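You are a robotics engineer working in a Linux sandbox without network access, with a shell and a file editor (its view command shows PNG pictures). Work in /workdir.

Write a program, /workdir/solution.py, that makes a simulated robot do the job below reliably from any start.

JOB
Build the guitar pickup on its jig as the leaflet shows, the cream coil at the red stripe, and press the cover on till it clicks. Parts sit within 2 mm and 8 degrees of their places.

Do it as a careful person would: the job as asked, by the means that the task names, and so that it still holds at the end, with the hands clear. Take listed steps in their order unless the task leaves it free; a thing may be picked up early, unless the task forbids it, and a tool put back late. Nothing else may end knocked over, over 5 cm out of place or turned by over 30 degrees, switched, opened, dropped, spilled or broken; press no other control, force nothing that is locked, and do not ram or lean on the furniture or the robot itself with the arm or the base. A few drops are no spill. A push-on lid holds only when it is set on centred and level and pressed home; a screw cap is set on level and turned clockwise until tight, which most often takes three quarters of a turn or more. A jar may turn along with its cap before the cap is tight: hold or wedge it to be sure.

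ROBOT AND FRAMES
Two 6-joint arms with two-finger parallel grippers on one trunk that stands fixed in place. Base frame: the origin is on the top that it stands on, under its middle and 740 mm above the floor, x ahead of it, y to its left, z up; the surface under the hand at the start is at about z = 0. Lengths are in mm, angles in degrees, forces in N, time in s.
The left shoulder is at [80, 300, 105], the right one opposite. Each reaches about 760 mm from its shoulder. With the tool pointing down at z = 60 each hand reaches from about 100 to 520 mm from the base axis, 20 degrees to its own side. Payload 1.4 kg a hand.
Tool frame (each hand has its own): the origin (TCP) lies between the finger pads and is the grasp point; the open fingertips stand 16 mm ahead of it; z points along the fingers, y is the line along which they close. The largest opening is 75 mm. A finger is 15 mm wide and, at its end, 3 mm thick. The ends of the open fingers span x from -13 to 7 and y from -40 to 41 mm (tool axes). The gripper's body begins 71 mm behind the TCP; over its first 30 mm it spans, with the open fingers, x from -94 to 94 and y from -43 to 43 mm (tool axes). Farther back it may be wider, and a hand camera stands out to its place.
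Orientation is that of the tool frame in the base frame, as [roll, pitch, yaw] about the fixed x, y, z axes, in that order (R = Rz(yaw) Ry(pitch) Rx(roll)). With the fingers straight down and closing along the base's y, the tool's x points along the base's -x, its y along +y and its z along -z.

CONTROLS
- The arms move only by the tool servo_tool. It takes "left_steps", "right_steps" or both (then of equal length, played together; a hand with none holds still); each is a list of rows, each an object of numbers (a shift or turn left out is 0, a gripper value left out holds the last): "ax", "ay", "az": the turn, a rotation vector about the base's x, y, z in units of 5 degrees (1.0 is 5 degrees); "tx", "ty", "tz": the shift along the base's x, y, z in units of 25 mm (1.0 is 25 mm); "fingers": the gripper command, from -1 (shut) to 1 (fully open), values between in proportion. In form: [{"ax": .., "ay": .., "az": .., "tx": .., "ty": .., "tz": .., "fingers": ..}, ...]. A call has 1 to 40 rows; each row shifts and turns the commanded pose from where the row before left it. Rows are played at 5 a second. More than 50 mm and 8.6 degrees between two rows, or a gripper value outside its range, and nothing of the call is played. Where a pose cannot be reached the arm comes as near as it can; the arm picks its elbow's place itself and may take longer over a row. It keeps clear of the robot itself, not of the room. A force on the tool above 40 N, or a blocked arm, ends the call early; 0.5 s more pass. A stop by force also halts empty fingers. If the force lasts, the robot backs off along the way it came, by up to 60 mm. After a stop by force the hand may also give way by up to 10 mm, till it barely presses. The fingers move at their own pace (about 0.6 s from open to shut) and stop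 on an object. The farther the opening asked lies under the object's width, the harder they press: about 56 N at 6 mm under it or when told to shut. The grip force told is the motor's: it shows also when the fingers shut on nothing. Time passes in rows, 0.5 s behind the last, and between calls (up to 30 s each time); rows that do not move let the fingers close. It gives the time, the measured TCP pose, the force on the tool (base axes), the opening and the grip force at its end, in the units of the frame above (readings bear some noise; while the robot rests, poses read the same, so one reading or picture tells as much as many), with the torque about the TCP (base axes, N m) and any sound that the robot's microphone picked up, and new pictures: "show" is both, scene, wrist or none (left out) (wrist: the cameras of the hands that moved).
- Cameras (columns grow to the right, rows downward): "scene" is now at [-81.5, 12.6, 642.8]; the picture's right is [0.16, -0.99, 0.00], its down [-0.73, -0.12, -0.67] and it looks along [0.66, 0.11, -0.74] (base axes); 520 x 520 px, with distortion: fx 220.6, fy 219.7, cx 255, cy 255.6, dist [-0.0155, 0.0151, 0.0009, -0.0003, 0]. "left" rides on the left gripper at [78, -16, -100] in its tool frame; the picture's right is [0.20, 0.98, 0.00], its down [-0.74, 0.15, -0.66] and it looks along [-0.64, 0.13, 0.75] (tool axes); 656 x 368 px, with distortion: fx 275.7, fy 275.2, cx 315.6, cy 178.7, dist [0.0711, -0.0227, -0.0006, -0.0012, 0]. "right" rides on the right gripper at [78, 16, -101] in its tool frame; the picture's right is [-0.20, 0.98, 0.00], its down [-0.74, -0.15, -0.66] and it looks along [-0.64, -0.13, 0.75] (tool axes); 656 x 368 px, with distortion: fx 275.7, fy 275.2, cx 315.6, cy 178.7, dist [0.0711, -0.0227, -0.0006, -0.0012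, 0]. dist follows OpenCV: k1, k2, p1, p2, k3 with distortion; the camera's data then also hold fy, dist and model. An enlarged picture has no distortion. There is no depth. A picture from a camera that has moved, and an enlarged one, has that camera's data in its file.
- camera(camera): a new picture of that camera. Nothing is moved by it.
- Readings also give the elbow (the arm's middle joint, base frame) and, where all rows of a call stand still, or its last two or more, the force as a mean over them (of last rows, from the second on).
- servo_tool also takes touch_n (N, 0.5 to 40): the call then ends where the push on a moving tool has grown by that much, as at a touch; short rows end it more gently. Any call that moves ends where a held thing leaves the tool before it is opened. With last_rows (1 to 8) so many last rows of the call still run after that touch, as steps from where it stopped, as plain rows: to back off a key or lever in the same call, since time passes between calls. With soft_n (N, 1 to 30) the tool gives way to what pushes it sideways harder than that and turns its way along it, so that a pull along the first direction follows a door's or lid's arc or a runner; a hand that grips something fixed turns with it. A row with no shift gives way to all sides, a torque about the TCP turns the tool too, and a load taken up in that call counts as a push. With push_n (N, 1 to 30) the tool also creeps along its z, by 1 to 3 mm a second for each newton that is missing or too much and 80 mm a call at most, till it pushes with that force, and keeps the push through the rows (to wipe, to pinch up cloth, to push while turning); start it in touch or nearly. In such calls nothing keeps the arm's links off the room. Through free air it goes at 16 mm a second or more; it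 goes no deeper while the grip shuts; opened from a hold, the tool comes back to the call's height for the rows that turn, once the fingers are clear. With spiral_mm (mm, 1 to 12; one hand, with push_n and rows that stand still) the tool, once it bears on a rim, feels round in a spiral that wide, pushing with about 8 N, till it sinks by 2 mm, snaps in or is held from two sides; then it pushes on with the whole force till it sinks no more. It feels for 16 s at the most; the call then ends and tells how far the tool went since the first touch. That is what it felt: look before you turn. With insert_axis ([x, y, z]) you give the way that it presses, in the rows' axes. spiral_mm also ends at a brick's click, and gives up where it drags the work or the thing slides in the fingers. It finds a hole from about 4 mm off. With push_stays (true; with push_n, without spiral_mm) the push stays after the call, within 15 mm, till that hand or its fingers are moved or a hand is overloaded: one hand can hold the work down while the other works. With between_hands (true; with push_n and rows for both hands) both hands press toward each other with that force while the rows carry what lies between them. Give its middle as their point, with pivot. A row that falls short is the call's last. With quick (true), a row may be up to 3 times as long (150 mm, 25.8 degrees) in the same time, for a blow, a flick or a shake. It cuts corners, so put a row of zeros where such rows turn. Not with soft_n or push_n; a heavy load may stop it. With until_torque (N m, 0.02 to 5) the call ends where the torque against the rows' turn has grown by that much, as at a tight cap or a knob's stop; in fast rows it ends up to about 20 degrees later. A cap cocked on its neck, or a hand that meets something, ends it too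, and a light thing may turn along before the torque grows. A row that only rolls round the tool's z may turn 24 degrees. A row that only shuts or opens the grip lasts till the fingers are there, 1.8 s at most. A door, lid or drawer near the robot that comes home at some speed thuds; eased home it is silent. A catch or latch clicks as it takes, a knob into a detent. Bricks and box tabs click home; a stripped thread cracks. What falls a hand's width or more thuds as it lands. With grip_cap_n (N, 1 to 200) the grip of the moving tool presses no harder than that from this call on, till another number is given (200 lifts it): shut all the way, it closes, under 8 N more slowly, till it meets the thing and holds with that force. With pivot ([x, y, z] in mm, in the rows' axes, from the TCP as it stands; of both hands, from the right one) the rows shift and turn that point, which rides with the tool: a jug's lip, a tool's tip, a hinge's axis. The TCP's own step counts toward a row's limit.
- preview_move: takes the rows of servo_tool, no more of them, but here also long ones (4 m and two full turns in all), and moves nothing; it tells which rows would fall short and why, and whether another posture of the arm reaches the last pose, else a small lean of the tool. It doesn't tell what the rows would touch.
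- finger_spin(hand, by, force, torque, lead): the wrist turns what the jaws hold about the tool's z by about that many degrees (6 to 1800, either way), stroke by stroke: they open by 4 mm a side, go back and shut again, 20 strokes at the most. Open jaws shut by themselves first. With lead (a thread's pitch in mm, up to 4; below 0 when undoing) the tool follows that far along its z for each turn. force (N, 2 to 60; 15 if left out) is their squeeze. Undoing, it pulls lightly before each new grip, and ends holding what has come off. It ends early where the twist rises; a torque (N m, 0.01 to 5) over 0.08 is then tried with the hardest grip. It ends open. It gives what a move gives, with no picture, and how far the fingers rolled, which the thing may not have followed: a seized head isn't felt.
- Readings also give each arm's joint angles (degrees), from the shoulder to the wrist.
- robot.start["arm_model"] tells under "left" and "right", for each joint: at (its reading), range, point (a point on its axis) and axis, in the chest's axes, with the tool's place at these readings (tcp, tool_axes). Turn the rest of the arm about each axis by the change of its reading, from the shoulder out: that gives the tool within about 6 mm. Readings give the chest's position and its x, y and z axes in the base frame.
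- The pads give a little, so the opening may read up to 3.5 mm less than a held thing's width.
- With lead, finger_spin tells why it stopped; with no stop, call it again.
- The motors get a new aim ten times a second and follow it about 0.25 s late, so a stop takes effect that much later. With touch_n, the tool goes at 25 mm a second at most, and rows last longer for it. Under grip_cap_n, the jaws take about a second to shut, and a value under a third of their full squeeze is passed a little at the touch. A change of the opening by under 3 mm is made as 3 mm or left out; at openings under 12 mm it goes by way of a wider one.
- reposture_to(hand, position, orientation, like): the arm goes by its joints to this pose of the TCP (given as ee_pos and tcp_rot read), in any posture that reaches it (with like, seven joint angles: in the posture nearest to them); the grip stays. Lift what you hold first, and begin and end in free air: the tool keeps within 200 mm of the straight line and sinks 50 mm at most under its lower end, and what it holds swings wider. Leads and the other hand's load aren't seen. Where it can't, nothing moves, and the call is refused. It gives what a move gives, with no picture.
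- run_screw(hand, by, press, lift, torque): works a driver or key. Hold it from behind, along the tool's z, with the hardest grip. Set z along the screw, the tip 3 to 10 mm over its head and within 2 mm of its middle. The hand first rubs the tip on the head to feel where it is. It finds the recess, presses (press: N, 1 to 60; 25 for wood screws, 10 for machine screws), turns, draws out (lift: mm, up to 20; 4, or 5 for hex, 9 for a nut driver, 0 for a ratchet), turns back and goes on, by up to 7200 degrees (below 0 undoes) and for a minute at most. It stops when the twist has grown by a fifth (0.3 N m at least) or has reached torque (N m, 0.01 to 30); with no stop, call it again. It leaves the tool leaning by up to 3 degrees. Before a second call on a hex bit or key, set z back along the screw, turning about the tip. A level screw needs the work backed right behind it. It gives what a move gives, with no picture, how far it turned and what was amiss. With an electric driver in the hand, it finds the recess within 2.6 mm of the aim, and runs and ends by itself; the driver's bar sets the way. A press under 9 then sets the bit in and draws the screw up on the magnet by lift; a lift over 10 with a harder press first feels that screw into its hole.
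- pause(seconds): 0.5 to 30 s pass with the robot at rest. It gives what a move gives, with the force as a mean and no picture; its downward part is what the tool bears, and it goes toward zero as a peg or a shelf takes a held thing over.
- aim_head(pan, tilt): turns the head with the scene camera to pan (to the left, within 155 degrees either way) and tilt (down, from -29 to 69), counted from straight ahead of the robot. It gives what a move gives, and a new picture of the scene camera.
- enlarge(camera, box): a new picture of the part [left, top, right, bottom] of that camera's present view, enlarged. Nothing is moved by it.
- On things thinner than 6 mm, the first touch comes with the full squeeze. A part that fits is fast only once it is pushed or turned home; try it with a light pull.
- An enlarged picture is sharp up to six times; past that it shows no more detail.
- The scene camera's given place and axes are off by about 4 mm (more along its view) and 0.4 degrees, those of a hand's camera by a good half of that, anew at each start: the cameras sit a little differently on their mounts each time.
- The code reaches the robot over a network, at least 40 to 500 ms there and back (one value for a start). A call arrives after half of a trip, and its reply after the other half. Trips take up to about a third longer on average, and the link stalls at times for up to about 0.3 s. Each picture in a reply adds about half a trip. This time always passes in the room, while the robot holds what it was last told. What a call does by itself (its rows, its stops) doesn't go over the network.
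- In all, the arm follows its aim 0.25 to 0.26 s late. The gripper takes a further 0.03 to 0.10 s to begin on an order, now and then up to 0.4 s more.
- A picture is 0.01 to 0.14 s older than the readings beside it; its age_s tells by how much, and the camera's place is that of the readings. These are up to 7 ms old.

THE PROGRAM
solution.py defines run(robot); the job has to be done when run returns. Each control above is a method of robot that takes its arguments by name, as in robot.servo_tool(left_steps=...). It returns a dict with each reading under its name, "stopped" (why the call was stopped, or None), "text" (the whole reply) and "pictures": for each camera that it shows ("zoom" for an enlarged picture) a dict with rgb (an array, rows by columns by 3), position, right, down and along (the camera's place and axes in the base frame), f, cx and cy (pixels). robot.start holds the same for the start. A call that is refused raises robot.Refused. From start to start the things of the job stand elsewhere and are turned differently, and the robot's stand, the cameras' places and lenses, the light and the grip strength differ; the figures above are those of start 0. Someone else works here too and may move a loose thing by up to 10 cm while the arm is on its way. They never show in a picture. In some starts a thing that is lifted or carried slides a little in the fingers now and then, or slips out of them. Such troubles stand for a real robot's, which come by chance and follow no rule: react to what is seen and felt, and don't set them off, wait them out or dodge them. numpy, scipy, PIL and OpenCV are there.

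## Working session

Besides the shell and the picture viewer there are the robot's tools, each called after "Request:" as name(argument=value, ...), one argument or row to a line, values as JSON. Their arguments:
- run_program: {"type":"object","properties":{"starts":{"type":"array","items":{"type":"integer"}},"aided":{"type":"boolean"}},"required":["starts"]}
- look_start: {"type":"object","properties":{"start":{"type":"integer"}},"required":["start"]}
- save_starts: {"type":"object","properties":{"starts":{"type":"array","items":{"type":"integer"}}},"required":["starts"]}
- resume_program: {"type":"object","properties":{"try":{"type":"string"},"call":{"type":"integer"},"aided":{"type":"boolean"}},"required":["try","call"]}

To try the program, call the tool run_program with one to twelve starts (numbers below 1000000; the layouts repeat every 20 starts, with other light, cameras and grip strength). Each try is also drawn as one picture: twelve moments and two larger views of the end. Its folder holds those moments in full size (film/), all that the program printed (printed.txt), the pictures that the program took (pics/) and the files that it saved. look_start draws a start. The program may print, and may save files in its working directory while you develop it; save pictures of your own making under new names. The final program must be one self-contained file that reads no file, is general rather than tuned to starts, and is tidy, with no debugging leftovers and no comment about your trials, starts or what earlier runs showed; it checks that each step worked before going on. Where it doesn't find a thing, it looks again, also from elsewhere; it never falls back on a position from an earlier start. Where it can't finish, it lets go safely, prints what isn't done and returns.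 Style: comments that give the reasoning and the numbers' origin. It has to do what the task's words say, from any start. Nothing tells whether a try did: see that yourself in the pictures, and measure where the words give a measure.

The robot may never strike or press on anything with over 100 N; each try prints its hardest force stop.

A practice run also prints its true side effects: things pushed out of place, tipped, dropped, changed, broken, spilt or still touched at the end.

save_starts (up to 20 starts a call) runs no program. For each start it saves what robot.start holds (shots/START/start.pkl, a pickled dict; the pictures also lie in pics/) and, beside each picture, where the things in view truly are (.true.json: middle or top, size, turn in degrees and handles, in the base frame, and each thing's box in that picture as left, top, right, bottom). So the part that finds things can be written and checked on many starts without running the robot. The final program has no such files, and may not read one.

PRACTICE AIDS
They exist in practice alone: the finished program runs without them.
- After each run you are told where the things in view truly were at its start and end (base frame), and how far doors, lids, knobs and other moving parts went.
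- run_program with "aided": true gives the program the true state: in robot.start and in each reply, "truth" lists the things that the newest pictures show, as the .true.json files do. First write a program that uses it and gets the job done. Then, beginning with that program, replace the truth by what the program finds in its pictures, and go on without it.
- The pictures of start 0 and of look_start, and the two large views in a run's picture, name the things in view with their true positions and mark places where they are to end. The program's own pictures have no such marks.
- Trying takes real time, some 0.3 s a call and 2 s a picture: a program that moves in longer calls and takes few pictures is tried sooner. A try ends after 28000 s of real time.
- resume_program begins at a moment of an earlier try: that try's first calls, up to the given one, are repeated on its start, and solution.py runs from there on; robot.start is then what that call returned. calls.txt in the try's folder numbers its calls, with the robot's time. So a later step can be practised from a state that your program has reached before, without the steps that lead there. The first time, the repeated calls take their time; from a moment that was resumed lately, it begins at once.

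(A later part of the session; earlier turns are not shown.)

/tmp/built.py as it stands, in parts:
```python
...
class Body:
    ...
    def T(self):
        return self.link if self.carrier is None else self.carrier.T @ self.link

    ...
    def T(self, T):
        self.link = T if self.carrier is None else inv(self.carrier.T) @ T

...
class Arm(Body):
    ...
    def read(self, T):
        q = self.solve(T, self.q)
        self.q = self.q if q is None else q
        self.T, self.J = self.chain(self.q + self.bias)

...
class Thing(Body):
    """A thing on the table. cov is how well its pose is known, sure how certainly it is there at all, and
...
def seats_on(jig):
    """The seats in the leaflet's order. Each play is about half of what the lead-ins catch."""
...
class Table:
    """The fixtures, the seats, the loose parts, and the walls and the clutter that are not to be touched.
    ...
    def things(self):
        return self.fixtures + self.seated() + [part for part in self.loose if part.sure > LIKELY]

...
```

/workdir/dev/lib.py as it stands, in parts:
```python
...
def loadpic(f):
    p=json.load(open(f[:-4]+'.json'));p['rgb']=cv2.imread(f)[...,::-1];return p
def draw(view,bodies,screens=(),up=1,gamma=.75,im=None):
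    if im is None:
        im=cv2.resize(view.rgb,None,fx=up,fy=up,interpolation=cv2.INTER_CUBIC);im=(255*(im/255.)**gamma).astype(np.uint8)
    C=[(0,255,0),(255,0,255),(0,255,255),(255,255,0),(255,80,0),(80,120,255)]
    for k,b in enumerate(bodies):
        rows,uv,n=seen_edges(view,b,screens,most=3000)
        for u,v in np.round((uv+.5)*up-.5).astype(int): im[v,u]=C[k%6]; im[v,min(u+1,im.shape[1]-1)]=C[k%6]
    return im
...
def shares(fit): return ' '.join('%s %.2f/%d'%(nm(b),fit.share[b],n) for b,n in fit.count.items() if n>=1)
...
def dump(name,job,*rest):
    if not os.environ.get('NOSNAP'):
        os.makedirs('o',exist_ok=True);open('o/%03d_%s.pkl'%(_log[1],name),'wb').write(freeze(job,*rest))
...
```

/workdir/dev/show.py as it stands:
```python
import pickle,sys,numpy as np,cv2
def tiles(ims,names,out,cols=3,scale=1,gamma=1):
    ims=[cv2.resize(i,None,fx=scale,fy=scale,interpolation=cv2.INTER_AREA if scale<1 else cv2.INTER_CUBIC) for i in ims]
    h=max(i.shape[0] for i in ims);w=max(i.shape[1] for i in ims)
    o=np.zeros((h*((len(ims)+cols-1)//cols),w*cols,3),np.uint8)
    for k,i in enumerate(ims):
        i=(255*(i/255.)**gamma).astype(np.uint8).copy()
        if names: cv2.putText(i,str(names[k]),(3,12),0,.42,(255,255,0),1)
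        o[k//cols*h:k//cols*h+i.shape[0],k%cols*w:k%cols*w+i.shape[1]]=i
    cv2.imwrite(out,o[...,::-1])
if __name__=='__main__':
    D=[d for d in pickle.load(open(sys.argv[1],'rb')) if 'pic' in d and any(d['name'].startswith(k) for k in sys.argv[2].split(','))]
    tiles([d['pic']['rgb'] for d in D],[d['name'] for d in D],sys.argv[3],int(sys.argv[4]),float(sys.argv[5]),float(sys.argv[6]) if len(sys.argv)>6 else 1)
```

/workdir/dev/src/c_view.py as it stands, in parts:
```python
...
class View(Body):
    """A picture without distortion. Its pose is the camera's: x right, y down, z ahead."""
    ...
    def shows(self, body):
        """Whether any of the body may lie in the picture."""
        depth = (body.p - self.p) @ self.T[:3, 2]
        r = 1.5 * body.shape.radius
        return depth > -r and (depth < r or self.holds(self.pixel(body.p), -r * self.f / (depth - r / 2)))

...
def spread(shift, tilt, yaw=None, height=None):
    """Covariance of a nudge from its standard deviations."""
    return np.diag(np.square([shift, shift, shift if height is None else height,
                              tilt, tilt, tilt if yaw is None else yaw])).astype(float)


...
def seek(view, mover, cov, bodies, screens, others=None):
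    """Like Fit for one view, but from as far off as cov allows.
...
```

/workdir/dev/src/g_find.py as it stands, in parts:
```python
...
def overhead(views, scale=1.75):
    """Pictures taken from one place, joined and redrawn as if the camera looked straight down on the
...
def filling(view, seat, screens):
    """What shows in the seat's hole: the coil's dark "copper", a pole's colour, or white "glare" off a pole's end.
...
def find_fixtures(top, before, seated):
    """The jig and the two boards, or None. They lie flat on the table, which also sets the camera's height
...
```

View /tmp/a.png

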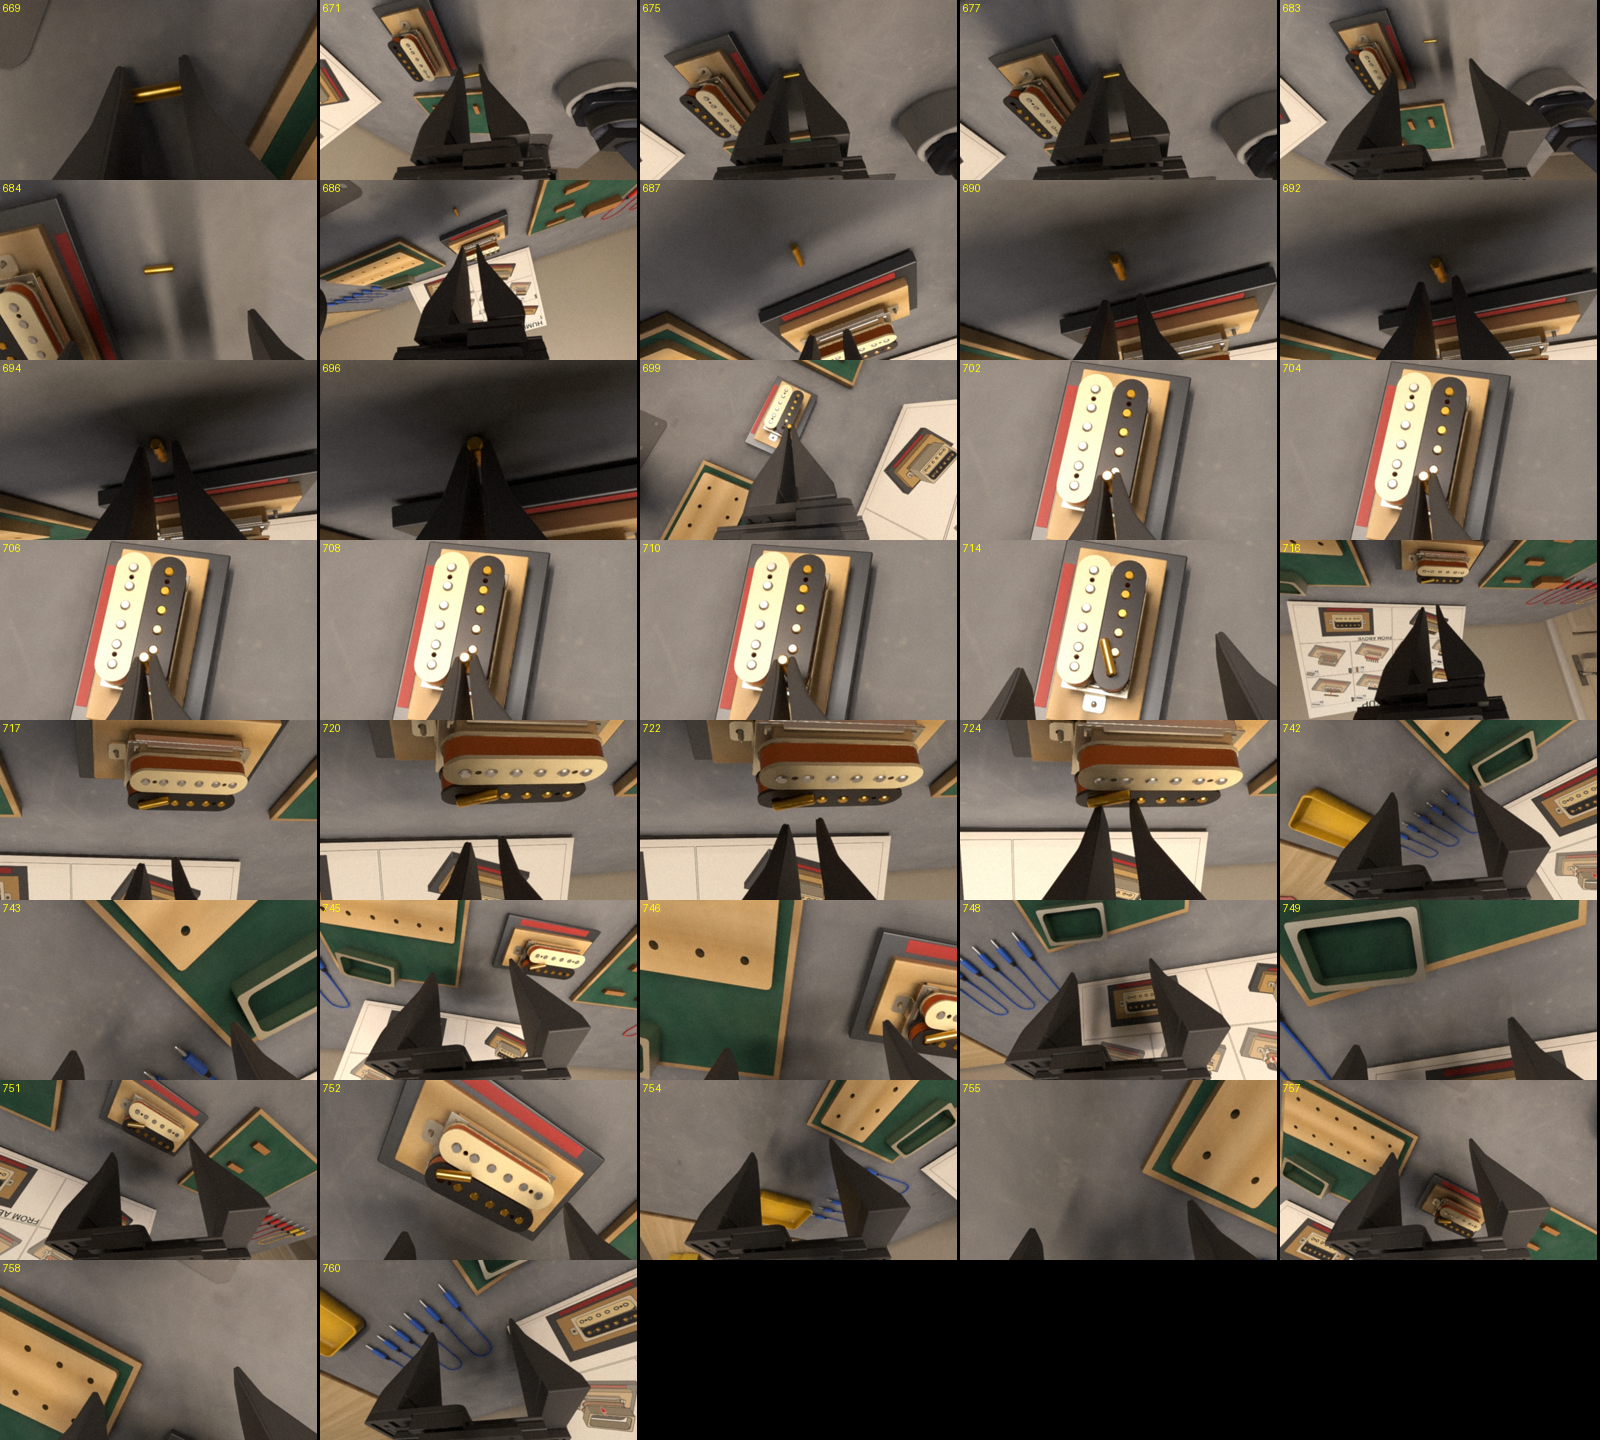

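```bash
cd /workdir; cat dev/src/c_view.py; cat dev/lib.py | head -80
```

```text
# ---------------------------------------------------------------- pictures

class View(Body):
    """A picture without distortion. Its pose is the camera's: x right, y down, z ahead."""

    def __init__(self, picture):
        self.f, self.c = picture["f"], np.array([picture["cx"], picture["cy"]], float)
        rgb = np.ascontiguousarray(picture["rgb"], np.uint8)
        if picture.get("dist") is not None:
            K = np.array([[self.f, 0, self.c[0]], [0, picture["fy"], self.c[1]], [0, 0, 1]])
            square = K.copy()
            square[1, 1] = self.f
            maps = cv2.initUndistortRectifyMap(K, np.asarray(picture["dist"], float), None, square,
                                               rgb.shape[1::-1], cv2.CV_32FC1)
            rgb = cv2.remap(rgb, *maps, cv2.INTER_CUBIC, borderMode=cv2.BORDER_REPLICATE)
        self.rgb = rgb
        self.size = np.array(rgb.shape[1::-1])
        self.foreign = np.zeros(rgb.shape[:2], np.uint8)   # pixels known to show no part
        self.image = cv2.GaussianBlur(rgb.astype(np.float32), (0, 0), 0.7)
        axes = np.array([picture["right"], picture["down"], picture["along"]], float).T
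        self.told = pose(Rotation.from_matrix(axes).as_matrix(), picture["position"])
        super().__init__(self.told)

    def pixel(self, X):
        Y = carry(inv(self.T), X)
        return self.c + self.f * Y[..., :2] / np.maximum(Y[..., 2:], 1.0)

    def ray(self, uv):
        d = (np.asarray(uv, float) - self.c) / self.f
        return np.concatenate([d, np.ones_like(d[..., :1])], -1) @ self.T[:3, :3].T

    def on_level(self, uv, z):
        d = self.ray(uv)
        return self.T[:3, 3] + d * ((z - self.T[2, 3]) / d[..., 2])[..., None]

    def holds(self, uv, border=3):
        return np.all((uv >= border) & (uv < self.size - border), axis=-1)

    def sees(self, X, border=3):
        return self.holds(self.pixel(X), border) & ((X - self.p) @ self.T[:3, 2] > 30)

    def scale(self, X):
        """Pixels to the millimetre at that place."""
        return self.f / max(1.0, (X - self.T[:3, 3]) @ self.T[:3, 2])

    def shows(self, body):
        """Whether any of the body may lie in the picture."""
        depth = (body.p - self.p) @ self.T[:3, 2]
        r = 1.5 * body.shape.radius
        return depth > -r and (depth < r or self.holds(self.pixel(body.p), -r * self.f / (depth - r / 2)))

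    def box(self, X, least):
        """A box of the picture's own shape round these points, at least that wide."""
        uv = np.array([[0, 0], self.size]) if X is None else self.pixel(X).clip(0, self.size)
        share = min(1.0, max(least / self.size[0], *((np.ptp(uv, axis=0) + 8) / self.size)))
        corner = ((uv.min(0) + uv.max(0) - share * self.size) / 2).clip(0, (1 - share) * self.size)
        return [int(v) for v in np.r_[corner, corner + share * self.size]]

    def colours(self, uv, image=None):
        uv = np.asarray(uv, np.float32)
        flat = uv.reshape(-1, 2)
        pad = np.zeros((-len(flat) % 512, 2), np.float32)
        out = cv2.remap(self.image if image is None else image, np.r_[flat, pad].reshape(-1, 512, 2), None,
                        cv2.INTER_LINEAR, borderMode=cv2.BORDER_REPLICATE)
        return out.reshape(len(flat) + len(pad), -1)[:len(flat)].reshape(uv.shape[:-1] + (-1,))

    def raised(self, T, by):
        """The pose, shifted along the line of sight till it is so much higher."""
        ray = self.p - T[:3, 3]
        return nudged(T, np.r_[by * ray / ray[2], 0, 0, 0])

    def brightness(self, rgb):
        """How bright this colour is, as a share of the picture's bright parts."""
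        return rgb.mean() / np.percentile(self.image[::8, ::8].mean(2), 92)

    def cover(self, bodies, shrink=1):
        """Which pixels these bodies take up."""
        mask = np.zeros(np.round(self.size[::-1] / shrink).astype(int), np.uint8)
        for body in bodies:
            for _, _, corners in body.shape.solids:
                uv = ((self.pixel(carry(body.T, corners)) + 0.5) / shrink - 0.5).clip(-9999, 9999)
                cv2.fillConvexPoly(mask, cv2.convexHull(np.round(uv).astype(np.int32)), 1)
        return mask

    def maps(self, shrink, blind=(), unseen=0.0):
        """Twelve maps from 0 to 1: how clearly an edge crosses each of eight directions, and the four
        colours. Where the blind bodies hide the view they have the value unseen."""
        small = cv2.resize(self.image, None, fx=1 / shrink, fy=1 / shrink, interpolation=cv2.INTER_AREA)
        light = cv2.GaussianBlur(small, (0, 0), 1.5).mean(2) + DARK
        gx, gy = (cv2.Sobel(small, cv2.CV_32F, k, 1 - k) / 8 for k in (1, 0))
        xx, xy, yy = (cv2.GaussianBlur((a * b).mean(2), (0, 0), 0.6) / light ** 2
                      for a, b in ((gx, gx), (gx, gy), (gy, gy)))
        out = []
        for a in np.arange(8) * np.pi / 8:
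            across = float(np.cos(2 * a)) * (xx - yy) + float(2 * np.sin(2 * a)) * xy
            out.append(np.maximum(across, 0) / (xx + yy + CLEAR_EDGE ** 2))
        out = np.array(out + colour_shares(small), np.float32)
        out[:, cv2.dilate(self.cover(blind, shrink), np.ones((3, 3))) > 0] = unseen
        return out


def tints(rgb):
    """(redness, yellowness): log ratios of red to green and of green to blue, which shadows leave alone."""
    c = np.log(rgb + 4.0)
    return c[..., 0] - c[..., 1], c[..., 1] - c[..., 2]


def colour_shares(rgb):
    """Grey has the tints (0.08, 0.07), wood (0.3, 0.45), the mats (-0.45, 0.3), the stripe (1.1, 0.15);
    the cameras' casts shift them by 0.06."""
    a, b = tints(rgb)
    green, red = soft(-a, 0.08, 0.25), soft(a - b, 0.3, 0.55)
    wood = soft(b, 0.2, 0.33) * (1 - green) * (1 - red)
    return [1 - wood - green - red, wood, green, red]


UNSEEN = 0.4         # a map's value where it sees nothing: between a miss and a match
DARK = 30.0          # grey levels added to the brightness that contrast is divided by: shadows are grainy
FAINT_EDGE = 0.008   # contrast per pixel that the grain alone seldom reaches
CLEAR_EDGE = 0.025   # contrast per pixel from which an edge counts in full


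def seen_rows(view, body, screens=(), most=500, border=3):
    """The rows of the body's edge points that the view can show; screens are (body, margin) of what
    may stand in the way."""
    shape, T, E = body.shape, body.T, body.shape.edges
    eye = carry(inv(T), view.p)
    ray = unit(eye - E[:, :3])
    a, b = (ray * E[:, 6:9]).sum(1), (ray * E[:, 9:12]).sum(1)
    rows = np.flatnonzero(np.where(E[:, 13] > 0, a * b < 0, np.maximum(a, b) > 0.1))
    X = carry(T, E[rows, :3])
    rows = rows[view.sees(X, border)]
    if len(rows) > most:
        rows = rows[np.linspace(0, len(rows) - 1, most).astype(int)]
    rows = rows[~shape.hides(eye, E[rows, :3], -0.08)]
    X = carry(T, E[rows, :3])
    keep = ~hidden(view, X, [screen for screen in screens if screen[0] is not body])
    return rows[keep]


def hidden(view, X, screens):
    out = np.zeros(len(X), bool)
    for body, margin in screens if len(X) else ():
        back = inv(body.T)
        out |= body.shape.hides(carry(back, view.p), carry(back, X), margin)
    return out


def projected(view, body, rows):
    """Pixels of these edge points, and their edges' normals in the picture."""
    T, E = body.T, body.shape.edges[rows]
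    X = carry(T, E[:, :3])
    uv = view.pixel(X)
    return uv, unit(view.pixel(X + 0.2 * E[:, 3:6] @ T[:3, :3].T) - uv)[:, ::-1] * [1, -1]


def seen_edges(view, body, screens=(), most=500):  #D
    rows = seen_rows(view, body, screens, most)  #D
    return rows, *projected(view, body, rows)  #D
def edges_near(view, uv, normal, reach):
    """The three best edges within reach pixels along each normal: (distances, clearness 0 to 1)."""
    s = np.arange(-np.ceil(reach) - 2, np.ceil(reach) + 2.1)
    side = normal[:, ::-1] * [1, -1]
    P = uv[:, None, None] + s[None, :, None, None] * normal[:, None, None] \
        + np.array([-1.3, 0, 1.3])[None, None, :, None] * side[:, None, None]
    line = view.colours(P).mean(2)
    slope = norm(line[:, 2:] - line[:, :-2]) / (2 * 3 ** 0.5)
    lo, mid, hi = slope[:, :-2], slope[:, 1:-1], slope[:, 2:]
    contrast = mid / (line[:, 2:-2].mean(2) + DARK)
    clear = np.where((mid >= lo) & (mid > hi) & (contrast > FAINT_EDGE),
                     contrast ** 2 / (contrast ** 2 + CLEAR_EDGE ** 2), 0)
    where = s[2:-2] + 0.5 * (lo - hi) / np.minimum(lo - 2 * mid + hi, -1e-6)
    best = np.argsort(-clear * np.exp(-0.5 * (s[2:-2] / reach) ** 2), axis=1)[:, :3]
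    return np.take_along_axis(where, best, 1), np.take_along_axis(clear, best, 1)


def seen_patches(view, body, screens, border=3):
    P = body.shape.patches
    X = carry(body.T, P[:, :3])
    keep = view.sees(X, border)
    keep[keep] = ~hidden(view, X[keep], [(body, -0.08)] + [screen for screen in screens if screen[0] is not body])
    return X[keep], P[keep, 3].astype(int)


def way_of(normal):
    """The edge map that shows edges with these normals."""
    return np.round(np.arctan2(normal[:, 1], normal[:, 0]) / (np.pi / 8)).astype(int) % 8


def template(view, bodies, screens, most=150, border=3):
    """What the bodies should look like: (points, the map that each should be high in, weights)."""
    parts = [(np.zeros((0, 3)), np.zeros(0, int), np.zeros(0))]
    for body in bodies:
        rows = seen_rows(view, body, screens, most, border)
        way = way_of(projected(view, body, rows)[1])
        parts.append((carry(body.T, body.shape.edges[rows, :3]), way, body.shape.edges[rows, 12]))
        X, colour = seen_patches(view, body, screens, border)
        parts.append((X, colour, np.ones(len(X))))
    return [np.concatenate(part) for part in zip(*parts)]


def share_in_sight(view, body, screens):
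    return template(view, [body], screens, 200)[2].sum() / (template(view, [body], (), 200)[2].sum() + 1e-6)


def shift_scores(maps, uv, which, weight, reach, shrink):
    """How well (0 to 1) a template fits the maps at each shift up to reach pixels."""
    r = int(np.ceil(reach / shrink))
    total = np.zeros((2 * r + 1, 2 * r + 1), np.float32)
    for k, (u, v), w in zip(which, np.round((uv + 0.5) / shrink - 0.5).astype(int), weight.tolist()):
        patch = maps[k, max(v - r, 0):max(v + r + 1, 0), max(u - r, 0):max(u + r + 1, 0)]
        total[max(r - v, 0):, max(r - u, 0):][:patch.shape[0], :patch.shape[1]] += w * patch
    return total / max(weight.sum(), 1e-6)


def peaks(scores, most, least=0.0):
    """(score, column, row) of the highest local maxima."""
    v, u = np.nonzero((scores >= cv2.dilate(scores, np.ones((5, 5)))) & (scores > least))
    return [(float(scores[v[k], u[k]]), u[k], v[k]) for k in np.argsort(-scores[v, u])[:most]]


def spread(shift, tilt, yaw=None, height=None):
    """Covariance of a nudge from its standard deviations."""
    return np.diag(np.square([shift, shift, shift if height is None else height,
                              tilt, tilt, tilt if yaw is None else yaw])).astype(float)


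class Fit:
    """Fits the poses of the free bodies to the pictures' edges by Gauss-Newton, and moves them there.

    free gives each body's covariance about the pose that it has in priors, or else has now; it may
    hold a view's carrier. sights are (view, body, screens), and reaches the search widths in pixels,
    one for each round. share and count then tell, for each body, what part of its visible edge the
    pictures confirm and how much is visible; cov has the free bodies' new covariances."""

    def __init__(self, free, sights, reaches=(6, 4, 2.5, 2), priors=None):
        self.share, self.count, self.cov = defaultdict(float), defaultdict(float), dict(free)
        self.slot = {body: slice(6 * k, 6 * k + 6) for k, body in enumerate(free)}
        priors = {body: body.T for body in free} | (priors or {})
        stiff = block_diag(*(np.linalg.inv(cov) for cov in free.values()))
        if not sights:
            return
        for k, reach in enumerate(reaches):
            if k % 3 == 0:
                seen = [seen_rows(*sight) for sight in sights]
            terms = [self._terms(view, body, rows, reach) for (view, body, _), rows in zip(sights, seen)]
            slope, where, clear, weight, shared = (np.concatenate(part) for part in zip(*terms))
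            if not len(slope):
                return
            first = np.flatnonzero(shared)
            away = np.concatenate([offset(body.T, priors[body]) for body in free])
            d = np.zeros(len(away))
            for width in (0.7 * reach, 0.5 * reach, 0.35 * reach, 0.35 * reach):
                miss = where - (slope @ d)[:, None]
                liking = clear / (1 + (miss / max(width, 0.6)) ** 2) ** 2
                pick = liking.argmax(1)[:, None]
                miss, liking = (np.take_along_axis(x, pick, 1)[:, 0] for x in (miss, liking))
                w = weight * liking / max(1.2, width) ** 2
                # The points of one straight edge share an error, which more points do not average out.
                A = np.c_[slope, miss]
                sums = np.add.reduceat(A * w[:, None], first)
                N = (A.T * w) @ A - (sums.T / (np.add.reduceat(w, first) + shared[first] ** -2)) @ sums
                H = N[:-1, :-1] + stiff
                d += np.linalg.solve(H, N[:-1, -1] - stiff @ (away + d))
            for body, slot in self.slot.items():
                body.T = nudged(body.T, d[slot])
        cov = np.linalg.inv(H)
        self.cov = {body: cov[slot, slot] for body, slot in self.slot.items()}
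        for (_, body, _), (slope, where, clear, weight, _) in zip(sights, terms):
            hit = np.minimum(1, 2 * clear) * np.exp(-0.5 * ((where - (slope @ d)[:, None]) / 0.8) ** 2)
            self.share[body] += weight @ hit.max(1)
            self.count[body] += weight.sum()
        for body, count in self.count.items():
            self.share[body] /= max(count, 1.0)

    def _terms(self, view, body, rows, reach):
        """Per edge point: how the nudges move it across its edge, the edges near it, its weight and,
        at each edge's first point, the edge's own error in pixels (0.08 mm, more for a vague edge)."""
        slope, E = np.zeros((len(rows), 6 * len(self.slot))), body.shape.edges[rows]
        if not len(rows):
            return slope, np.zeros((0, 3)), np.zeros((0, 3)), np.zeros(0), np.zeros(0)
        uv, normal = projected(view, body, rows)
        X = carry(body.T, E[:, :3])
        Y = carry(inv(view.T), X)
        g = np.c_[normal, -(normal * Y[:, :2]).sum(1) / Y[:, 2]] * (view.f / Y[:, 2:]) @ view.T[:3, :3].T
        for mover, sign in ((body, 1), (view, -1), (view.carrier, -1)):
            if mover in self.slot:
                slope[:, self.slot[mover]] = sign * np.c_[g, np.radians(cross(X - mover.p, g))]
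        shared = np.hypot(0.2, 0.08 / E[:, 12].clip(0.25, 1) * view.f / Y[:, 2]) * (np.diff(E[:, 14], prepend=-1) != 0)
        return slope, *edges_near(view, uv, normal, reach), E[:, 12], shared


def guesses(view, mover, cov, bodies, screens):
    """Poses of the mover, within cov of the present one, at which the bodies roughly fit the picture.

    A crowd of poses improves by differential evolution, on finer and finer maps."""
    prior, sign, root = mover.T, 1 if mover in bodies else -1, np.linalg.cholesky(cov)
    # What rides with the camera stays in place in the picture, and so is masked there.
    blind = [body for body, _ in screens if view.carrier is body.carrier is not None and body not in bodies]
    screens = [screen for screen in screens if screen[0] not in blind]
    rng = np.random.default_rng(0)
    crowd = np.zeros((1, 6))

    def pixels(Z, X):
        d, back = sign * Z @ root.T, view.T[:3, :3].T
        R = back @ Rotation.from_rotvec(d[:, 3:], degrees=True).as_matrix()
        shift = ((d[:, :3] + prior[:3, 3] - view.p) @ back.T) if sign > 0 else \
            (R @ d[:, :3, None])[..., 0] + back @ (prior[:3, 3] - view.p)
        Y = R.astype(np.float32) @ (X - prior[:3, 3]).T.astype(np.float32) + shift[..., None].astype(np.float32)
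        return Y[:, :2] * (view.f / np.maximum(Y[:, 2:], 10)) + view.c[:, None].astype(np.float32)

    X = template(view, bodies, screens, 20)[0]
    reach = 2.5 * np.median(pixels(rng.normal(0, 1.3, (40, 6)), X).std(0).max(0)) if len(X) > 5 else 0
    if reach < 5:
        return [prior]
    X, which, weight = template(view, bodies, screens, 150, -0.6 * min(reach, 60))
    some = rng.permutation(len(X))[:400]
    X, which, weight = X[some], which[some], (weight[some] / weight[some].sum()).astype(np.float32)
    for shrink in [k for k in (8, 4) if k < reach / 3] + [2]:
        maps = np.pad(view.maps(shrink, blind, UNSEEN), ((0, 0), (1, 1), (1, 1)), constant_values=UNSEEN)

        def score(Z):
            u, v = ((pixels(Z, X) + 0.5) / shrink + 1).astype(np.int32).transpose(1, 0, 2)
            found = maps[which, v.clip(0, maps.shape[1] - 1), u.clip(0, maps.shape[2] - 1)]
            return found @ weight - 0.002 * np.square(Z).sum(1)

        crowd = np.r_[crowd[:70], rng.normal(0, 1, (1200, 6)) * rng.uniform(0.5, 1.6, (1200, 1))]
        value = score(crowd)
        order = np.argsort(-value)[:120]
        crowd, value = crowd[order], value[order]
        for _ in range(10):
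            a, b, c = rng.integers(len(crowd), size=(3, len(crowd)))
            leaders = crowd[np.argsort(-value)[a // 4]]
            step = rng.uniform(0.2, 0.8, (len(crowd), 1))
            new = crowd + step * (crowd[b] - crowd[c] + (leaders - crowd) * (a % 2)[:, None])
            new_value = score(new)
            crowd, value = np.where((new_value > value)[:, None], new, crowd), np.maximum(new_value, value)
    order = np.argsort(-value)[:40]
    uv, out = pixels(crowd[order], X), []
    for k in range(len(order)):
        if value[order[k]] > value.max() - 0.05 and all(np.abs(uv[k] - uv[j]).mean() > 3 for j in out):
            out.append(k)
    return [nudged(prior, root @ crowd[order[k]]) for k in out[:3]] + [prior] * (sign > 0)


def agreement(view, bodies, screens, fit):
    """How much (0 to 1) of the fitted bodies' edges and colours the picture confirms."""
    hits, count = sum(fit.share[b] * fit.count[b] for b in bodies), sum(fit.count[b] for b in bodies)
    for body in bodies:
        X, colour = seen_patches(view, body, screens)
        if len(X):
            hits += np.array(colour_shares(view.colours(view.pixel(X))))[colour - GREY, np.arange(len(X))].sum()
            count += len(X)
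    return hits / max(count, 10)


def seek(view, mover, cov, bodies, screens, others=None):
    """Like Fit for one view, but from as far off as cov allows.

    The mover is the camera, its carrier or the one body; others are further free bodies."""
    priors, sights = {mover: mover.T}, [(view, body, screens) for body in bodies]
    starts, tried = guesses(view, mover, cov, bodies, screens), []
    for mover.T in starts if len(starts) > 1 else ():
        fit = Fit({mover: cov}, sights, (9, 6, 4, 2.5), priors)
        tried.append((agreement(view, bodies, screens, fit), mover.T))
    mover.T = max(tried, key=lambda t: t[0])[1] if tried else starts[0]
    return Fit({mover: cov} | (others or {}), sights, (4, 2.5, 2) if tried else (8, 5, 3.5, 2.5, 2, 2), priors)
import glob,os,pickle,json,time,sys
os.environ.setdefault('OMP_NUM_THREADS','1');os.environ.setdefault('OPENBLAS_NUM_THREADS','1')
_d=os.path.dirname(os.path.abspath(__file__))
for _f in sorted(glob.glob(_d+'/src/*.py')): exec(compile(open(_f).read(),_f,'exec'))
cv2.setNumThreads(1)
np.set_printoptions(precision=2,suppress=True,linewidth=170)
sys.path.insert(0,_d)
from show import tiles
def loadpic(f):
    p=json.load(open(f[:-4]+'.json'));p['rgb']=cv2.imread(f)[...,::-1];return p
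def draw(view,bodies,screens=(),up=1,gamma=.75,im=None):
    if im is None:
        im=cv2.resize(view.rgb,None,fx=up,fy=up,interpolation=cv2.INTER_CUBIC);im=(255*(im/255.)**gamma).astype(np.uint8)
    C=[(0,255,0),(255,0,255),(0,255,255),(255,255,0),(255,80,0),(80,120,255)]
    for k,b in enumerate(bodies):
        rows,uv,n=seen_edges(view,b,screens,most=3000)
        for u,v in np.round((uv+.5)*up-.5).astype(int): im[v,u]=C[k%6]; im[v,min(u+1,im.shape[1]-1)]=C[k%6]
    return im
def rd(S,h): return pose(Rotation.from_euler('xyz',S[h+'_tcp_rot'],degrees=True).as_matrix(),S[h+'_ee_pos'])
_log=[None,0]
def log(*a):
    if _log[0] is None: _log[0]=open('log.txt','w')
    print(*a,file=_log[0],flush=True)
def shares(fit): return ' '.join('%s %.2f/%d'%(nm(b),fit.share[b],n) for b,n in fit.count.items() if n>=1)
def nm(b): return [k for k,v in globals().items() if isinstance(v,Kind) and v is getattr(b,'kind',0)][0].lower() if hasattr(b,'kind') else 'finger'
def freeze(job,*rest):
    import io;f=io.BytesIO();save((job,)+rest,f,job.robot);return f.getvalue()
def snap(view,bodies,screens,state=None,fit=None):
    if not os.environ.get('NOSNAP'):
        os.makedirs('o',exist_ok=True);_log[1]+=1
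        cv2.imwrite('o/%03d.jpg'%_log[1],draw(view,bodies,screens)[...,::-1],[1,92]);log('      snap',_log[1])
        if state and (sum(fit.share[b]*n for b,n in fit.count.items())<.5*sum(fit.count.values())) and len(glob.glob('o/*.pkl'))<70: open('o/%03d.pkl'%_log[1],'wb').write(state)
def from_truth(start,jig_xy):
    L=json.load(open(glob.glob(f'/workdir/runs/00[34]_start{start}/truth.json')[0]));out=[Thing(JIG,at(*jig_xy,0,-90),steady=True),Thing(POLE_BOARD,at(jig_xy[0]+5,jig_xy[1]-205,0,-90),steady=True)]
    for t in L:
        n=t['name'];c=t['centre']
        for key,kind in (('baseplate',BASEPLATE),('magnet',MAGNET),('spacer',SPACER),('bobbin',BOBBIN),('cover',COVER),('pole',POLE),('coil parts',COIL_BOARD)):
            if key in n:
                T=at(*c,t['yaw'])
                if kind is POLE and t['tilt']>80: T=T@pose(turn([90,0,0]));T[2,3]=14.4 if c[2]>8 else 2.4
                if kind is COIL_BOARD: T[2,3]=0
                if kind is BOBBIN: T[2,3]=17.5 if c[2]>12 else 5.5
                out.append(Thing(kind,T,n.split()[0] if kind in(BOBBIN,POLE) else None,kind is COIL_BOARD))
    return out
LIMIT=3000
class Watchdog(BaseException): pass
class Counting:
    def __init__(s,r): s.t0=time.time();s.r=r;s.n=0;s.start=r.start;s.Refused=r.Refused;s.t=0
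    def __getattr__(s,k):
        def f(**a):
            if s.n>1800 or time.time()-s.t0>LIMIT: raise Watchdog('WATCHDOG %d calls %d s'%(s.n,time.time()-s.t0))
            s.n+=1;r=getattr(s.r,k)(**a);s.t=r.get('t',s.t);s.last=r;return r
        return f
def _named():
    d={k:v for k,v in globals().items() if isinstance(v,(Kind,))}
    d.update({k+'.shape':v.shape for k,v in list(d.items())});d.update({'F%d'%k:f for k,f in enumerate(FINGERS)});d['PALM']=PALM;return d
def save(obj,f,robot):
    ids={id(v):k for k,v in _named().items()};ids[id(robot) if robot is not None else 0]="robot"
    P=pickle.Pickler(open(f,'wb') if isinstance(f,str) else f);P.persistent_id=lambda o:ids.get(id(o));P.dump(obj)
def load(f,robot=None):
    if not hasattr(sys.modules['__main__'],'Refused'): sys.modules['__main__'].Refused=type('Refused',(Exception,),{})
    d=_named();d['robot']=robot
    U=pickle.Unpickler(open(f,'rb'));U.persistent_load=lambda k:d[k];return U.load()

def _vget(s): return {k:v for k,v in s.__dict__.items() if k not in('image','maps')}
def _vset(s,d): s.__dict__.update(d);s.image=cv2.GaussianBlur(s.rgb.astype(np.float32),(0,0),.7)
View.__getstate__=_vget;View.__setstate__=_vset
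def survey_data(s):
    d=pickle.load(open(glob.glob(f'/workdir/runs/02[34]_start{s}/survey.pkl')[0],'rb'))
    return View(d['scene']),[View(p) for p in d['tiles']],d['truth']
def dump(name,job,*rest):
    if not os.environ.get('NOSNAP'):
        os.makedirs('o',exist_ok=True);open('o/%03d_%s.pkl'%(_log[1],name),'wb').write(freeze(job,*rest))
Relief.__getstate__=lambda s:{'z':__import__('zlib').compress(s.heights.tobytes(),1),'shape':s.heights.shape}
def _rset(s,d): s.heights=d['heights'] if 'heights' in d else np.frombuffer(__import__('zlib').decompress(d['z']),np.float32).reshape(d['shape']).copy()
Relief.__setstate__=_rset
def note_band(arm,q,dq,brief,lead,learn):
    with open('bands.txt','a') as f: f.write(json.dumps([arm.hand,bool(learn),arm.held is not None]+[np.round(x,3).tolist() for x in(q,dq,brief*1.,lead,arm.q-q,arm.T[:3,3])])+'\n')
def _aset(s,d):
    s.__dict__.update(d)
```

```bash
cd /workdir; cat dev/src/d_arm.py | sed -n 1,262p; cat runs/039_start105/pics/752_zoom.json; ls runs/039_start105/pics | sed -n '/^72[89]/p;/^7[34][0-9]/p' | tr '\n' ' '
```

```text
# ---------------------------------------------------------------- an arm

JOINTS = [0, 1, 3, 4, 5, 6]   # the readings' third joint is a dummy
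BASE, SHOULDER, ELBOW, PITCH, YAW, ROLL = range(6)
OPEN = 75.0
DOUBT = 1.5                   # degrees by which a joint's reading is off, where nothing more is known
MAST = np.array([10, 0])      # where the scene camera's mast stands


class Trouble(Exception):
    """A step did not work; the table has to be looked over before the next try."""


def tool_down(yaw=0.0, lean=0.0):
    """Fingers down, closing along the base's y turned by yaw; a lean above 0 lowers the camera."""
    return turn([0, 0, 180 + yaw]) @ turn([180, 0, 0]) @ turn([0, -lean, 0])


def row_of(d):
    return dict(zip(("tx", "ty", "tz", "ax", "ay", "az"), d / np.repeat([25, 5], 3)))


class Arm(Body):
    """One arm, driven joint by joint. T is the tool's true pose, as well as it is known.

    The true joint angles differ from the read ones by bias, which the hand's camera keeps up to date."""

    def __init__(self, robot, hand):
        super().__init__(np.eye(4))
        self.robot, self.hand = robot, hand
        model, chest = robot.start["arm_model"][hand], np.array(robot.start["chest position"]).round()
        self.axes = unit(np.array(model["axis"])[JOINTS])
        self.points = np.array(model["point"])[JOINTS] + chest
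        self.zero, self.limits = np.array(model["at"])[JOINTS], np.array(model["range"])[JOINTS]
        self.home = pose(Rotation.from_matrix(np.array(model["tool_axes"]).T).as_matrix(), model["tcp"] + chest)
        self.bias, self.doubt = np.zeros(6), np.eye(6) * DOUBT ** 2
        self.anchor = self.bias   # the bias that the last good landmarks gave
        # The friction bands in degrees: [for a push, for a pulse][going up in angle, going down][joint].
        self.band = np.tile([[[0.7, 1.4, 0.9, 0.7, 0.7, 0.7]], [[0.8, 1.8, 1.0, 0.8, 0.8, 0.75]]], (1, 2, 1))
        self.fingers = [Body(np.eye(4), shape, self) for shape in FINGERS]
        self.blind = self.fingers + [Body(np.eye(4), PALM, self)]   # what of the hand is in its camera's way
        self.held, self.taken, self.width, self.pictures = None, None, 0.0, 0
        self.adrift, self.clicked = False, False
        self.q = np.array(robot.start[hand + "_joint angles"])[JOINTS]
        self.note(robot.start)
        self.aim = self.q.copy()
        self.lens = View(robot.start["pictures"][hand])
        self.told_mount = inv(self.chain(self.q)[0]) @ self.lens.told
        self.mount = self.told_mount

    def frames(self, q):
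        """The tool's pose at these joint angles, and each joint's axis and a point on it."""
        T, axes, points = np.eye(4), [], []
        for axis, point, by in zip(self.axes, self.points, q - self.zero):
            axes.append(T[:3, :3] @ axis)
            points.append(carry(T, point))
            R = turn(axis * by)
            T = T @ pose(R, point - R @ point)
        return T @ self.home, np.array(axes), np.array(points)

    def chain(self, q):
        """The tool's pose at these joint angles, and its nudge per degree of each joint."""
        T, axes, points = self.frames(q)
        return T, np.r_[np.radians(cross(axes, T[:3, 3] - points)).T, axes.T]

    def solve(self, T, q):
        """The joint angles near q that give pose T, or None."""
        for _ in range(25):
            now, J = self.chain(q)
            step = np.linalg.lstsq(J, offset(T, now), rcond=1e-5)[0]
            q = q + step * min(1.0, 25 / max(np.abs(step).max(), 1e-9))
            if np.abs(step).max() < 2e-3:
                return q if norm(offset(T, now)) < 0.1 else None
        return None

    def posture(self, T, margin=3.0):
        """True joint angles for pose T with the elbow up and that margin to all limits, or None."""
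        out = T[:2, 3] - self.points[BASE, :2]
        q = np.array([heading(out) * self.axes[BASE, 2], 20, 90, 60, 90, 0])
        now, J = self.chain(q)
        q[5] = np.clip(offset(T, now)[3:] @ J[3:, 5], -150, 150)
        q = self.solve(T, q)
        if q is None or np.minimum(q - self.bias - self.limits[:, 0], self.limits[:, 1] - q + self.bias).min() < margin:
            return None
        return q

    def room(self, q):
        """How far the arm is from where the robot would stop it, to keep clear of its upper arm, its column and
        the camera's mast. The distances were fitted to what preview_move allows; they hold for the read angles."""
        T, _, points = self.frames(q - self.bias)
        upper, column = points[[SHOULDER, ELBOW]], points[BASE] * [1, 1, 0] + np.outer((0, 70), EZ)
        body, nose, camera, tcp = carry(T, [(-44, 0, -50), (-44, 0, 0), (78, self.mount[1, 3], -160), (0, 0, 0)])
        return min(beside(body, *upper) - 115, beside(nose, *upper) - 92, beside(camera, *upper) - 77,
                   beside(body, *column) - 146, beside(tcp, *column) - 96, norm(body[:2] - MAST) - 146,
                   beside(MAST, *points[[ELBOW, PITCH], :2]) - 120)

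    def note(self, reply):
        """Takes a reply's readings. The pose is read finer than the joint angles, so they come from it."""
        h, before = self.hand, self.q
        R = Rotation.from_euler("xyz", reply[h + "_tcp_rot"], degrees=True).as_matrix()
        self.q = np.array(reply[h + "_joint angles"])[JOINTS]
        self.read(pose(R, reply[h + "_ee_pos"]))
        self.opening, self.time = reply[h + "_grip_width"], reply["t"]
        heard = " ".join(line for line in reply["text"].splitlines() if line.startswith("heard"))
        self.clicked |= "snap" in heard or "click" in heard
        if heard: log('HEARD', heard)  #D
        for side, finger in zip(SIGNS, self.fingers):
            finger.link = at(y=side * max(self.opening, 0) / 2)
        # The bias drifts with the posture; the readings are good to 0.06 degrees; the base's gears have play.
        gone = np.abs(self.q - before)
        self.doubt += np.eye(6) * (min(0.012 * gone.max(), 0.6) ** 2 + 0.05 ** 2)
        self.doubt[BASE, BASE] += (0.3 * (gone[BASE] > 0.15) + min(0.012 * gone[BASE], 0.6)) ** 2
        return reply

    def read(self, T):
        q = self.solve(T, self.q)
        self.q = self.q if q is None else q
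        self.T, self.J = self.chain(self.q + self.bias)

    def play(self, aims, opening=None, **options):
        """One row for each of these joint aims, or more where a row would be too long."""
        rows, ends = [], [self.aim]
        todo = [q.clip(self.limits[:, 0] + 0.3, self.limits[:, 1] - 0.3) for q in aims[::-1]]
        while todo:
            d = offset(self.chain(todo[-1])[0], self.chain(ends[-1])[0])
            if norm(d[:3]) > 49 or norm(d[3:]) > 8.5:
                todo.append((todo[-1] + ends[-1]) / 2)
            else:
                ends.append(np.array(todo.pop()))
                rows.append(row_of(d))
        if opening is not None:
            rows[0]["fingers"] = 2 * opening / OPEN - 1
        for k in range(0, len(rows), 40):
            reply = self.note(self.robot.servo_tool(**{self.hand + "_steps": rows[k:k + 40]}, **options))
            self.aim = ends[min(k + 40, len(rows))]
            # Friction leaves a joint 3 degrees off at the most; more means that the robot has held it back.
            if reply["stopped"]:
                log('STOPPED', reply['stopped'], self.opening, reply[self.hand + '_force'], self.q - self.aim)  #D
                self.resync()
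                raise Trouble(reply["stopped"])
            if np.abs(self.q - self.aim).max() > 5 and not self.adrift:
                log('ASTRAY', self.q, self.q - self.aim, self.room(self.q + self.bias))  #D
                # Rows may not get it out again, so it goes back by its joints, some rows along the way it came.
                self.resync(ends[max(0, norm(np.array(ends) - self.q).argmin() - 4)])
                raise Trouble("the arm has not followed")
        if self.held and not self.holds():
            raise Trouble("the part has slipped out")
        return reply

    def holds(self):
        return self.opening > self.width / 2

    def steps(self, a, b, shift=35.0, spin=7.5):
        """Joint aims from a to b, about that many mm and degrees apart at the most."""
        d = self.chain((a + b) / 2)[1] @ (b - a)
        n = int(max(1, np.ceil(max(norm(d[:3]) / shift, norm(d[3:]) / spin, np.abs(b - a).max() / 11))))
        return [a + (b - a) * k / n for k in range(1, n + 1)]

    def resync(self, back=None):
        """A stopped call leaves the motors' aim unknown. An absolute move sets it, to the present posture
        unless one to go back to is given and can be reached."""
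        for q in [back] * (back is not None) + [self.q]:
            T, self.aim = self.chain(q)[0], q.copy()
            angles = Rotation.from_matrix(T[:3, :3]).as_euler("xyz", degrees=True)
            try:
                self.note(self.robot.reposture_to(hand=self.hand, position=T[:3, 3].tolist(),
                                                  orientation=angles.tolist(), like=np.insert(q, 2, 0).tolist()))
            except self.robot.Refused:
                log('RESYNC REFUSED')  #D
                self.adrift = True
            else:
                self.adrift = False
                return

    def lead(self, way, brief=False):
        """How far the aim has to lead each joint, the way that it is to go, before friction lets go."""
        return np.sign(way) * self.band[np.broadcast_to(brief, 6).astype(int), (way < 0).astype(int), range(6)]

    def follow(self, path, opening=None):
        """Goes through these true joint angles, with the aim leading by most of the friction."""
        aims, before = [], self.q
        for q in path:
            q = q - self.bias
            way = np.where(np.abs(q - before) > 0.3, q - before, 0)
            aims += [step + 0.8 * self.lead(way) for step in self.steps(before, q)]
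            before = q
        self.play(aims + [aims[-1], before], opening)
        log('   follow', self.q - self.aim)  #D
        if np.abs(self.q - self.aim).max() > 3.5:   # where the robot has held the arm back, it has shifted the aim
            log('RESYNC')  #D
            self.resync()

    def nudge(self, dq, pace=0.8, learn=True, together=False):
        """Moves the joints by dq, pace degrees a row. A joint follows a brief pulse by half of what exceeds
        its friction band and a longer push by all of it; the bands are learned from what nudges achieve."""
        q, brief = self.q, np.abs(dq) < 0.55
        if together:
            brief[:] = brief.all()
        # A joint that is to stay keeps its aim, or it would creep on under its load.
        start, lead = np.where(dq, q, self.aim), self.lead(dq, brief)
        end = start + dq + (dq != 0) * (self.band[0, 0] - self.band[0, 1]) / 2
        n = 0 if brief.all() else int(np.ceil(np.abs(dq).max() / pace))
        aims = [start + ~brief * (lead + dq * min(1, k / n)) for k in range(1, n + 2) if n]
        if dq[brief].any():
            aims.append(np.where(brief, start + lead + 2 * dq, end))
        reply = self.play(aims + [end])
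        short = (dq - (self.q - q)) * np.sign(dq) * np.where(brief, 2, 1)
        for j in np.flatnonzero(dq) if learn else ():
            k = int(brief[j]), int(dq[j] < 0), j
            widest = 3.0 if j == SHOULDER else 2.0
            self.band[k] = np.clip(self.band[k] + np.clip(0.5 * short[j], -0.3, 0.3), 0.2, widest)
        log('   nudge', dq, 'got', self.q - q);note_band(self, q, dq, brief, lead, learn)  #D
        return reply

    def grip(self, opening, **options):
        return self.play([self.aim] * 3, opening, **options)

    def trust(self, cov):
        """Takes over the pose T that a picture has corrected, with twice its covariance: older pictures fade."""
        q = self.solve(self.T, self.q + self.bias)
        if q is not None:
            back = np.linalg.inv(self.J)
            sizes, ways = np.linalg.eigh(2 * back @ cov @ back.T)
            self.bias, self.doubt = q - self.q, ways * sizes.clip(1e-6, DOUBT ** 2) @ ways.T
        self.T, self.J = self.chain(self.q + self.bias)

    def rise(self, q, link=np.eye(4)):
        """Joint steps that lift a point of the hand by 1 mm. The shoulder does it alone where its arc is
        steep, for the other joints then stay stuck and the path is known; else the wrist helps. Close to
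        the base the shoulder has no lever, and the hand backs off along its own axis."""
        T, J = self.chain(q)
        J = np.r_[J[:3] + np.radians(cross(J[3:].T, T[:3, :3] @ link[:3, 3])).T, J[3:]]
        out = (T[:3, 3] - self.points[BASE]) * [1, 1, 0]
        radial, v = unit(out) @ J[:3], np.zeros(6)
        if norm(out) < 140:
            team = [SHOULDER, ELBOW, PITCH]
            v[team] = np.linalg.solve([radial[team], J[2, team], np.ones(3)], [unit(out) @ T[:3, 2] / T[2, 2], 1, 0])
        else:
            team, slope = [SHOULDER, PITCH], radial[SHOULDER] / J[2, SHOULDER]
            v[team] = np.linalg.solve([radial[team], J[2, team]], [slope if abs(slope) < 0.33 else 0, 1])
        return np.where(np.abs(v) < 1e-6, 0, v)

    def picture(self, points=None, least=110):
        """An enlarged picture round these points; all of the view without any."""
        self.lens.T = self.T @ self.mount
        view = View(self.robot.enlarge(camera=self.hand, box=self.lens.box(points, least))["pictures"]["zoom"])
        # Where the camera is told to sit on the hand is averaged, for each reading is noisy by 0.3 mm.
        self.pictures += 1
        told = inv(self.chain(self.q)[0]) @ view.told
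        self.told_mount = nudged(self.told_mount, offset(told, self.told_mount) / min(self.pictures + 1, 25))
        self.read(view.told @ inv(self.told_mount))
        view.carrier, view.link = self, self.mount
        return view

    def calibrate(self):
        """Finds how the camera sits on the hand (off by 2.5 mm, 0.25 degrees) from the open fingers."""
        view = self.picture(carry(self.T, np.r_[rect(30, 96, -12, x=-9), rect(14, 90, TIP + 4)]))
        fit = seek(view, view, spread(2.5, 0.25), self.fingers, ())
        log('mount', self.hand, offset(view.link, self.told_mount), [round(fit.share[f], 2) for f in self.fingers])  #D
        if min(fit.share[finger] for finger in self.fingers) < 0.3:
            raise Trouble("the %s camera does not show its fingers" % self.hand)
        self.mount = view.link
{"position": [194.9, -168.6, 195.2], "right": [-0.5393, 0.8406, 0.0497], "down": [0.6648, 0.3888, 0.6378], "along": [0.5168, 0.3771, -0.7686], "f": 593.1, "cx": 345.8, "cy": 379.0, "age_s": 0.021}729_scene.json 729_scene.png 730_zoom.json 730_zoom.png 731_zoom.json 731_zoom.png 732_zoom.json 732_zoom.png 733_zoom.json 733_zoom.png 734_zoom.json 734_zoom.png 735_zoom.json 735_zoom.png 736_zoom.json 736_zoom.png 737_zoom.json 737_zoom.png 738_zoom.json 738_zoom.png 739_zoom.json 739_zoom.png 740_zoom.json 740_zoom.png 742_zoom.json 742_zoom.png 743_zoom.json 743_zoom.png 745_zoom.json 745_zoom.png 746_zoom.json 746_zoom.png 748_zoom.json 748_zoom.png 749_zoom.json 749_zoom.png 
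```

```bash
cd /workdir/dev; cat > /tmp/rec.py <<'EOF'
import sys;sys.path.insert(0,'/workdir/dev')
from lib import *
import lib
def pic(run,n):
    f=glob.glob('/workdir/runs/%s/pics/%03d_*.png'%(run,n))[0]
    return View(loadpic(f))
def table_of(run,n,nseated):
    wide=pic(run,n);tl=[]
    k=n+1
    while glob.glob('/workdir/runs/%s/pics/%03d_zoom.png'%(run,k)) and abs(pic(run,k).p[2]-wide.p[2])<3: tl.append(pic(run,k));k+=1
    top=overhead(tl)
    t=Table();found=find_fixtures(top,[],[])
    t.fixtures,t.seats=found,seats_on(found[0])
    for s in t.seats[:nseated]:
        p=Thing(s.kind,s.T);p.colour=s.colour;p.cov=spread(0.4,0.2,0.5,0.1);s.part=p
    return t,wide,top
def aligned(t,view,near=()):
    shown=[x for x in t.things() if view.shows(x)]
    screens=[(x,0.2) for x in shown]
    marks=[x for x in shown if x.steady]+list(near)
    fit=seek(view,view,spread(8,3),marks,screens,{x:x.cov for x in near})
    print(shares(fit))
    return screens
EOF
cat > /tmp/t9.py <<'EOF'
import os;os.environ['NOSNAP']='1'
exec(open('/tmp/rec.py').read())
lib.log=lambda *a:print(*a)
run='039_start105'
t0,_,_=table_of(run,int(sys.argv[1]),0)
t,wide,top=t0,None,None
for s in t.seats[:17]:
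    p=Thing(s.kind,s.T);p.colour=s.colour;p.cov=spread(0.4,0.2,0.5,0.1);s.part=p
t.seats[17].part=None
pickle.dump([x.T for x in t.fixtures],open('/tmp/fx105.pkl','wb'))
print([x.T[:3,3] for x in t.fixtures])
ims=[]
for n in (714,717,752):
    v=pic(run,n)
    sc=aligned(t,v,[t.seats[k].part for k in (0,4,5)])
    ims.append(draw(v,t.things(),sc))
    for s in t.seats[12:18]: print(s.T[:3,3], filling(v,s,sc), end=' ')
    print()
cv2.imwrite('/tmp/a.png',np.vstack([cv2.resize(i,(1000,560)) for i in ims])[...,::-1])
EOF
ls ../runs/039_start105/pics | grep scene; python3 /tmp/t9.py 1 2>&1 | tail -20
```

```text
000_scene.json
000_scene.png
006_scene.json
006_scene.png
287_scene.json
287_scene.png
313_scene.json
313_scene.png
642_scene.json
642_scene.png
729_scene.json
729_scene.png
832_scene.json
832_scene.png
Traceback (most recent call last):
  File "/tmp/t9.py", line 5, in <module>
    t0,_,_=table_of(run,int(sys.argv[1]),0)
           ~~~~~~~~^^^^^^^^^^^^^^^^^^^^^^^^
  File "<string>", line 11, in table_of
  File "/workdir/dev/src/g_find.py", line 28, in overhead
    eye = views[0].p
          ~~~~~^^^
IndexError: list index out of range
```

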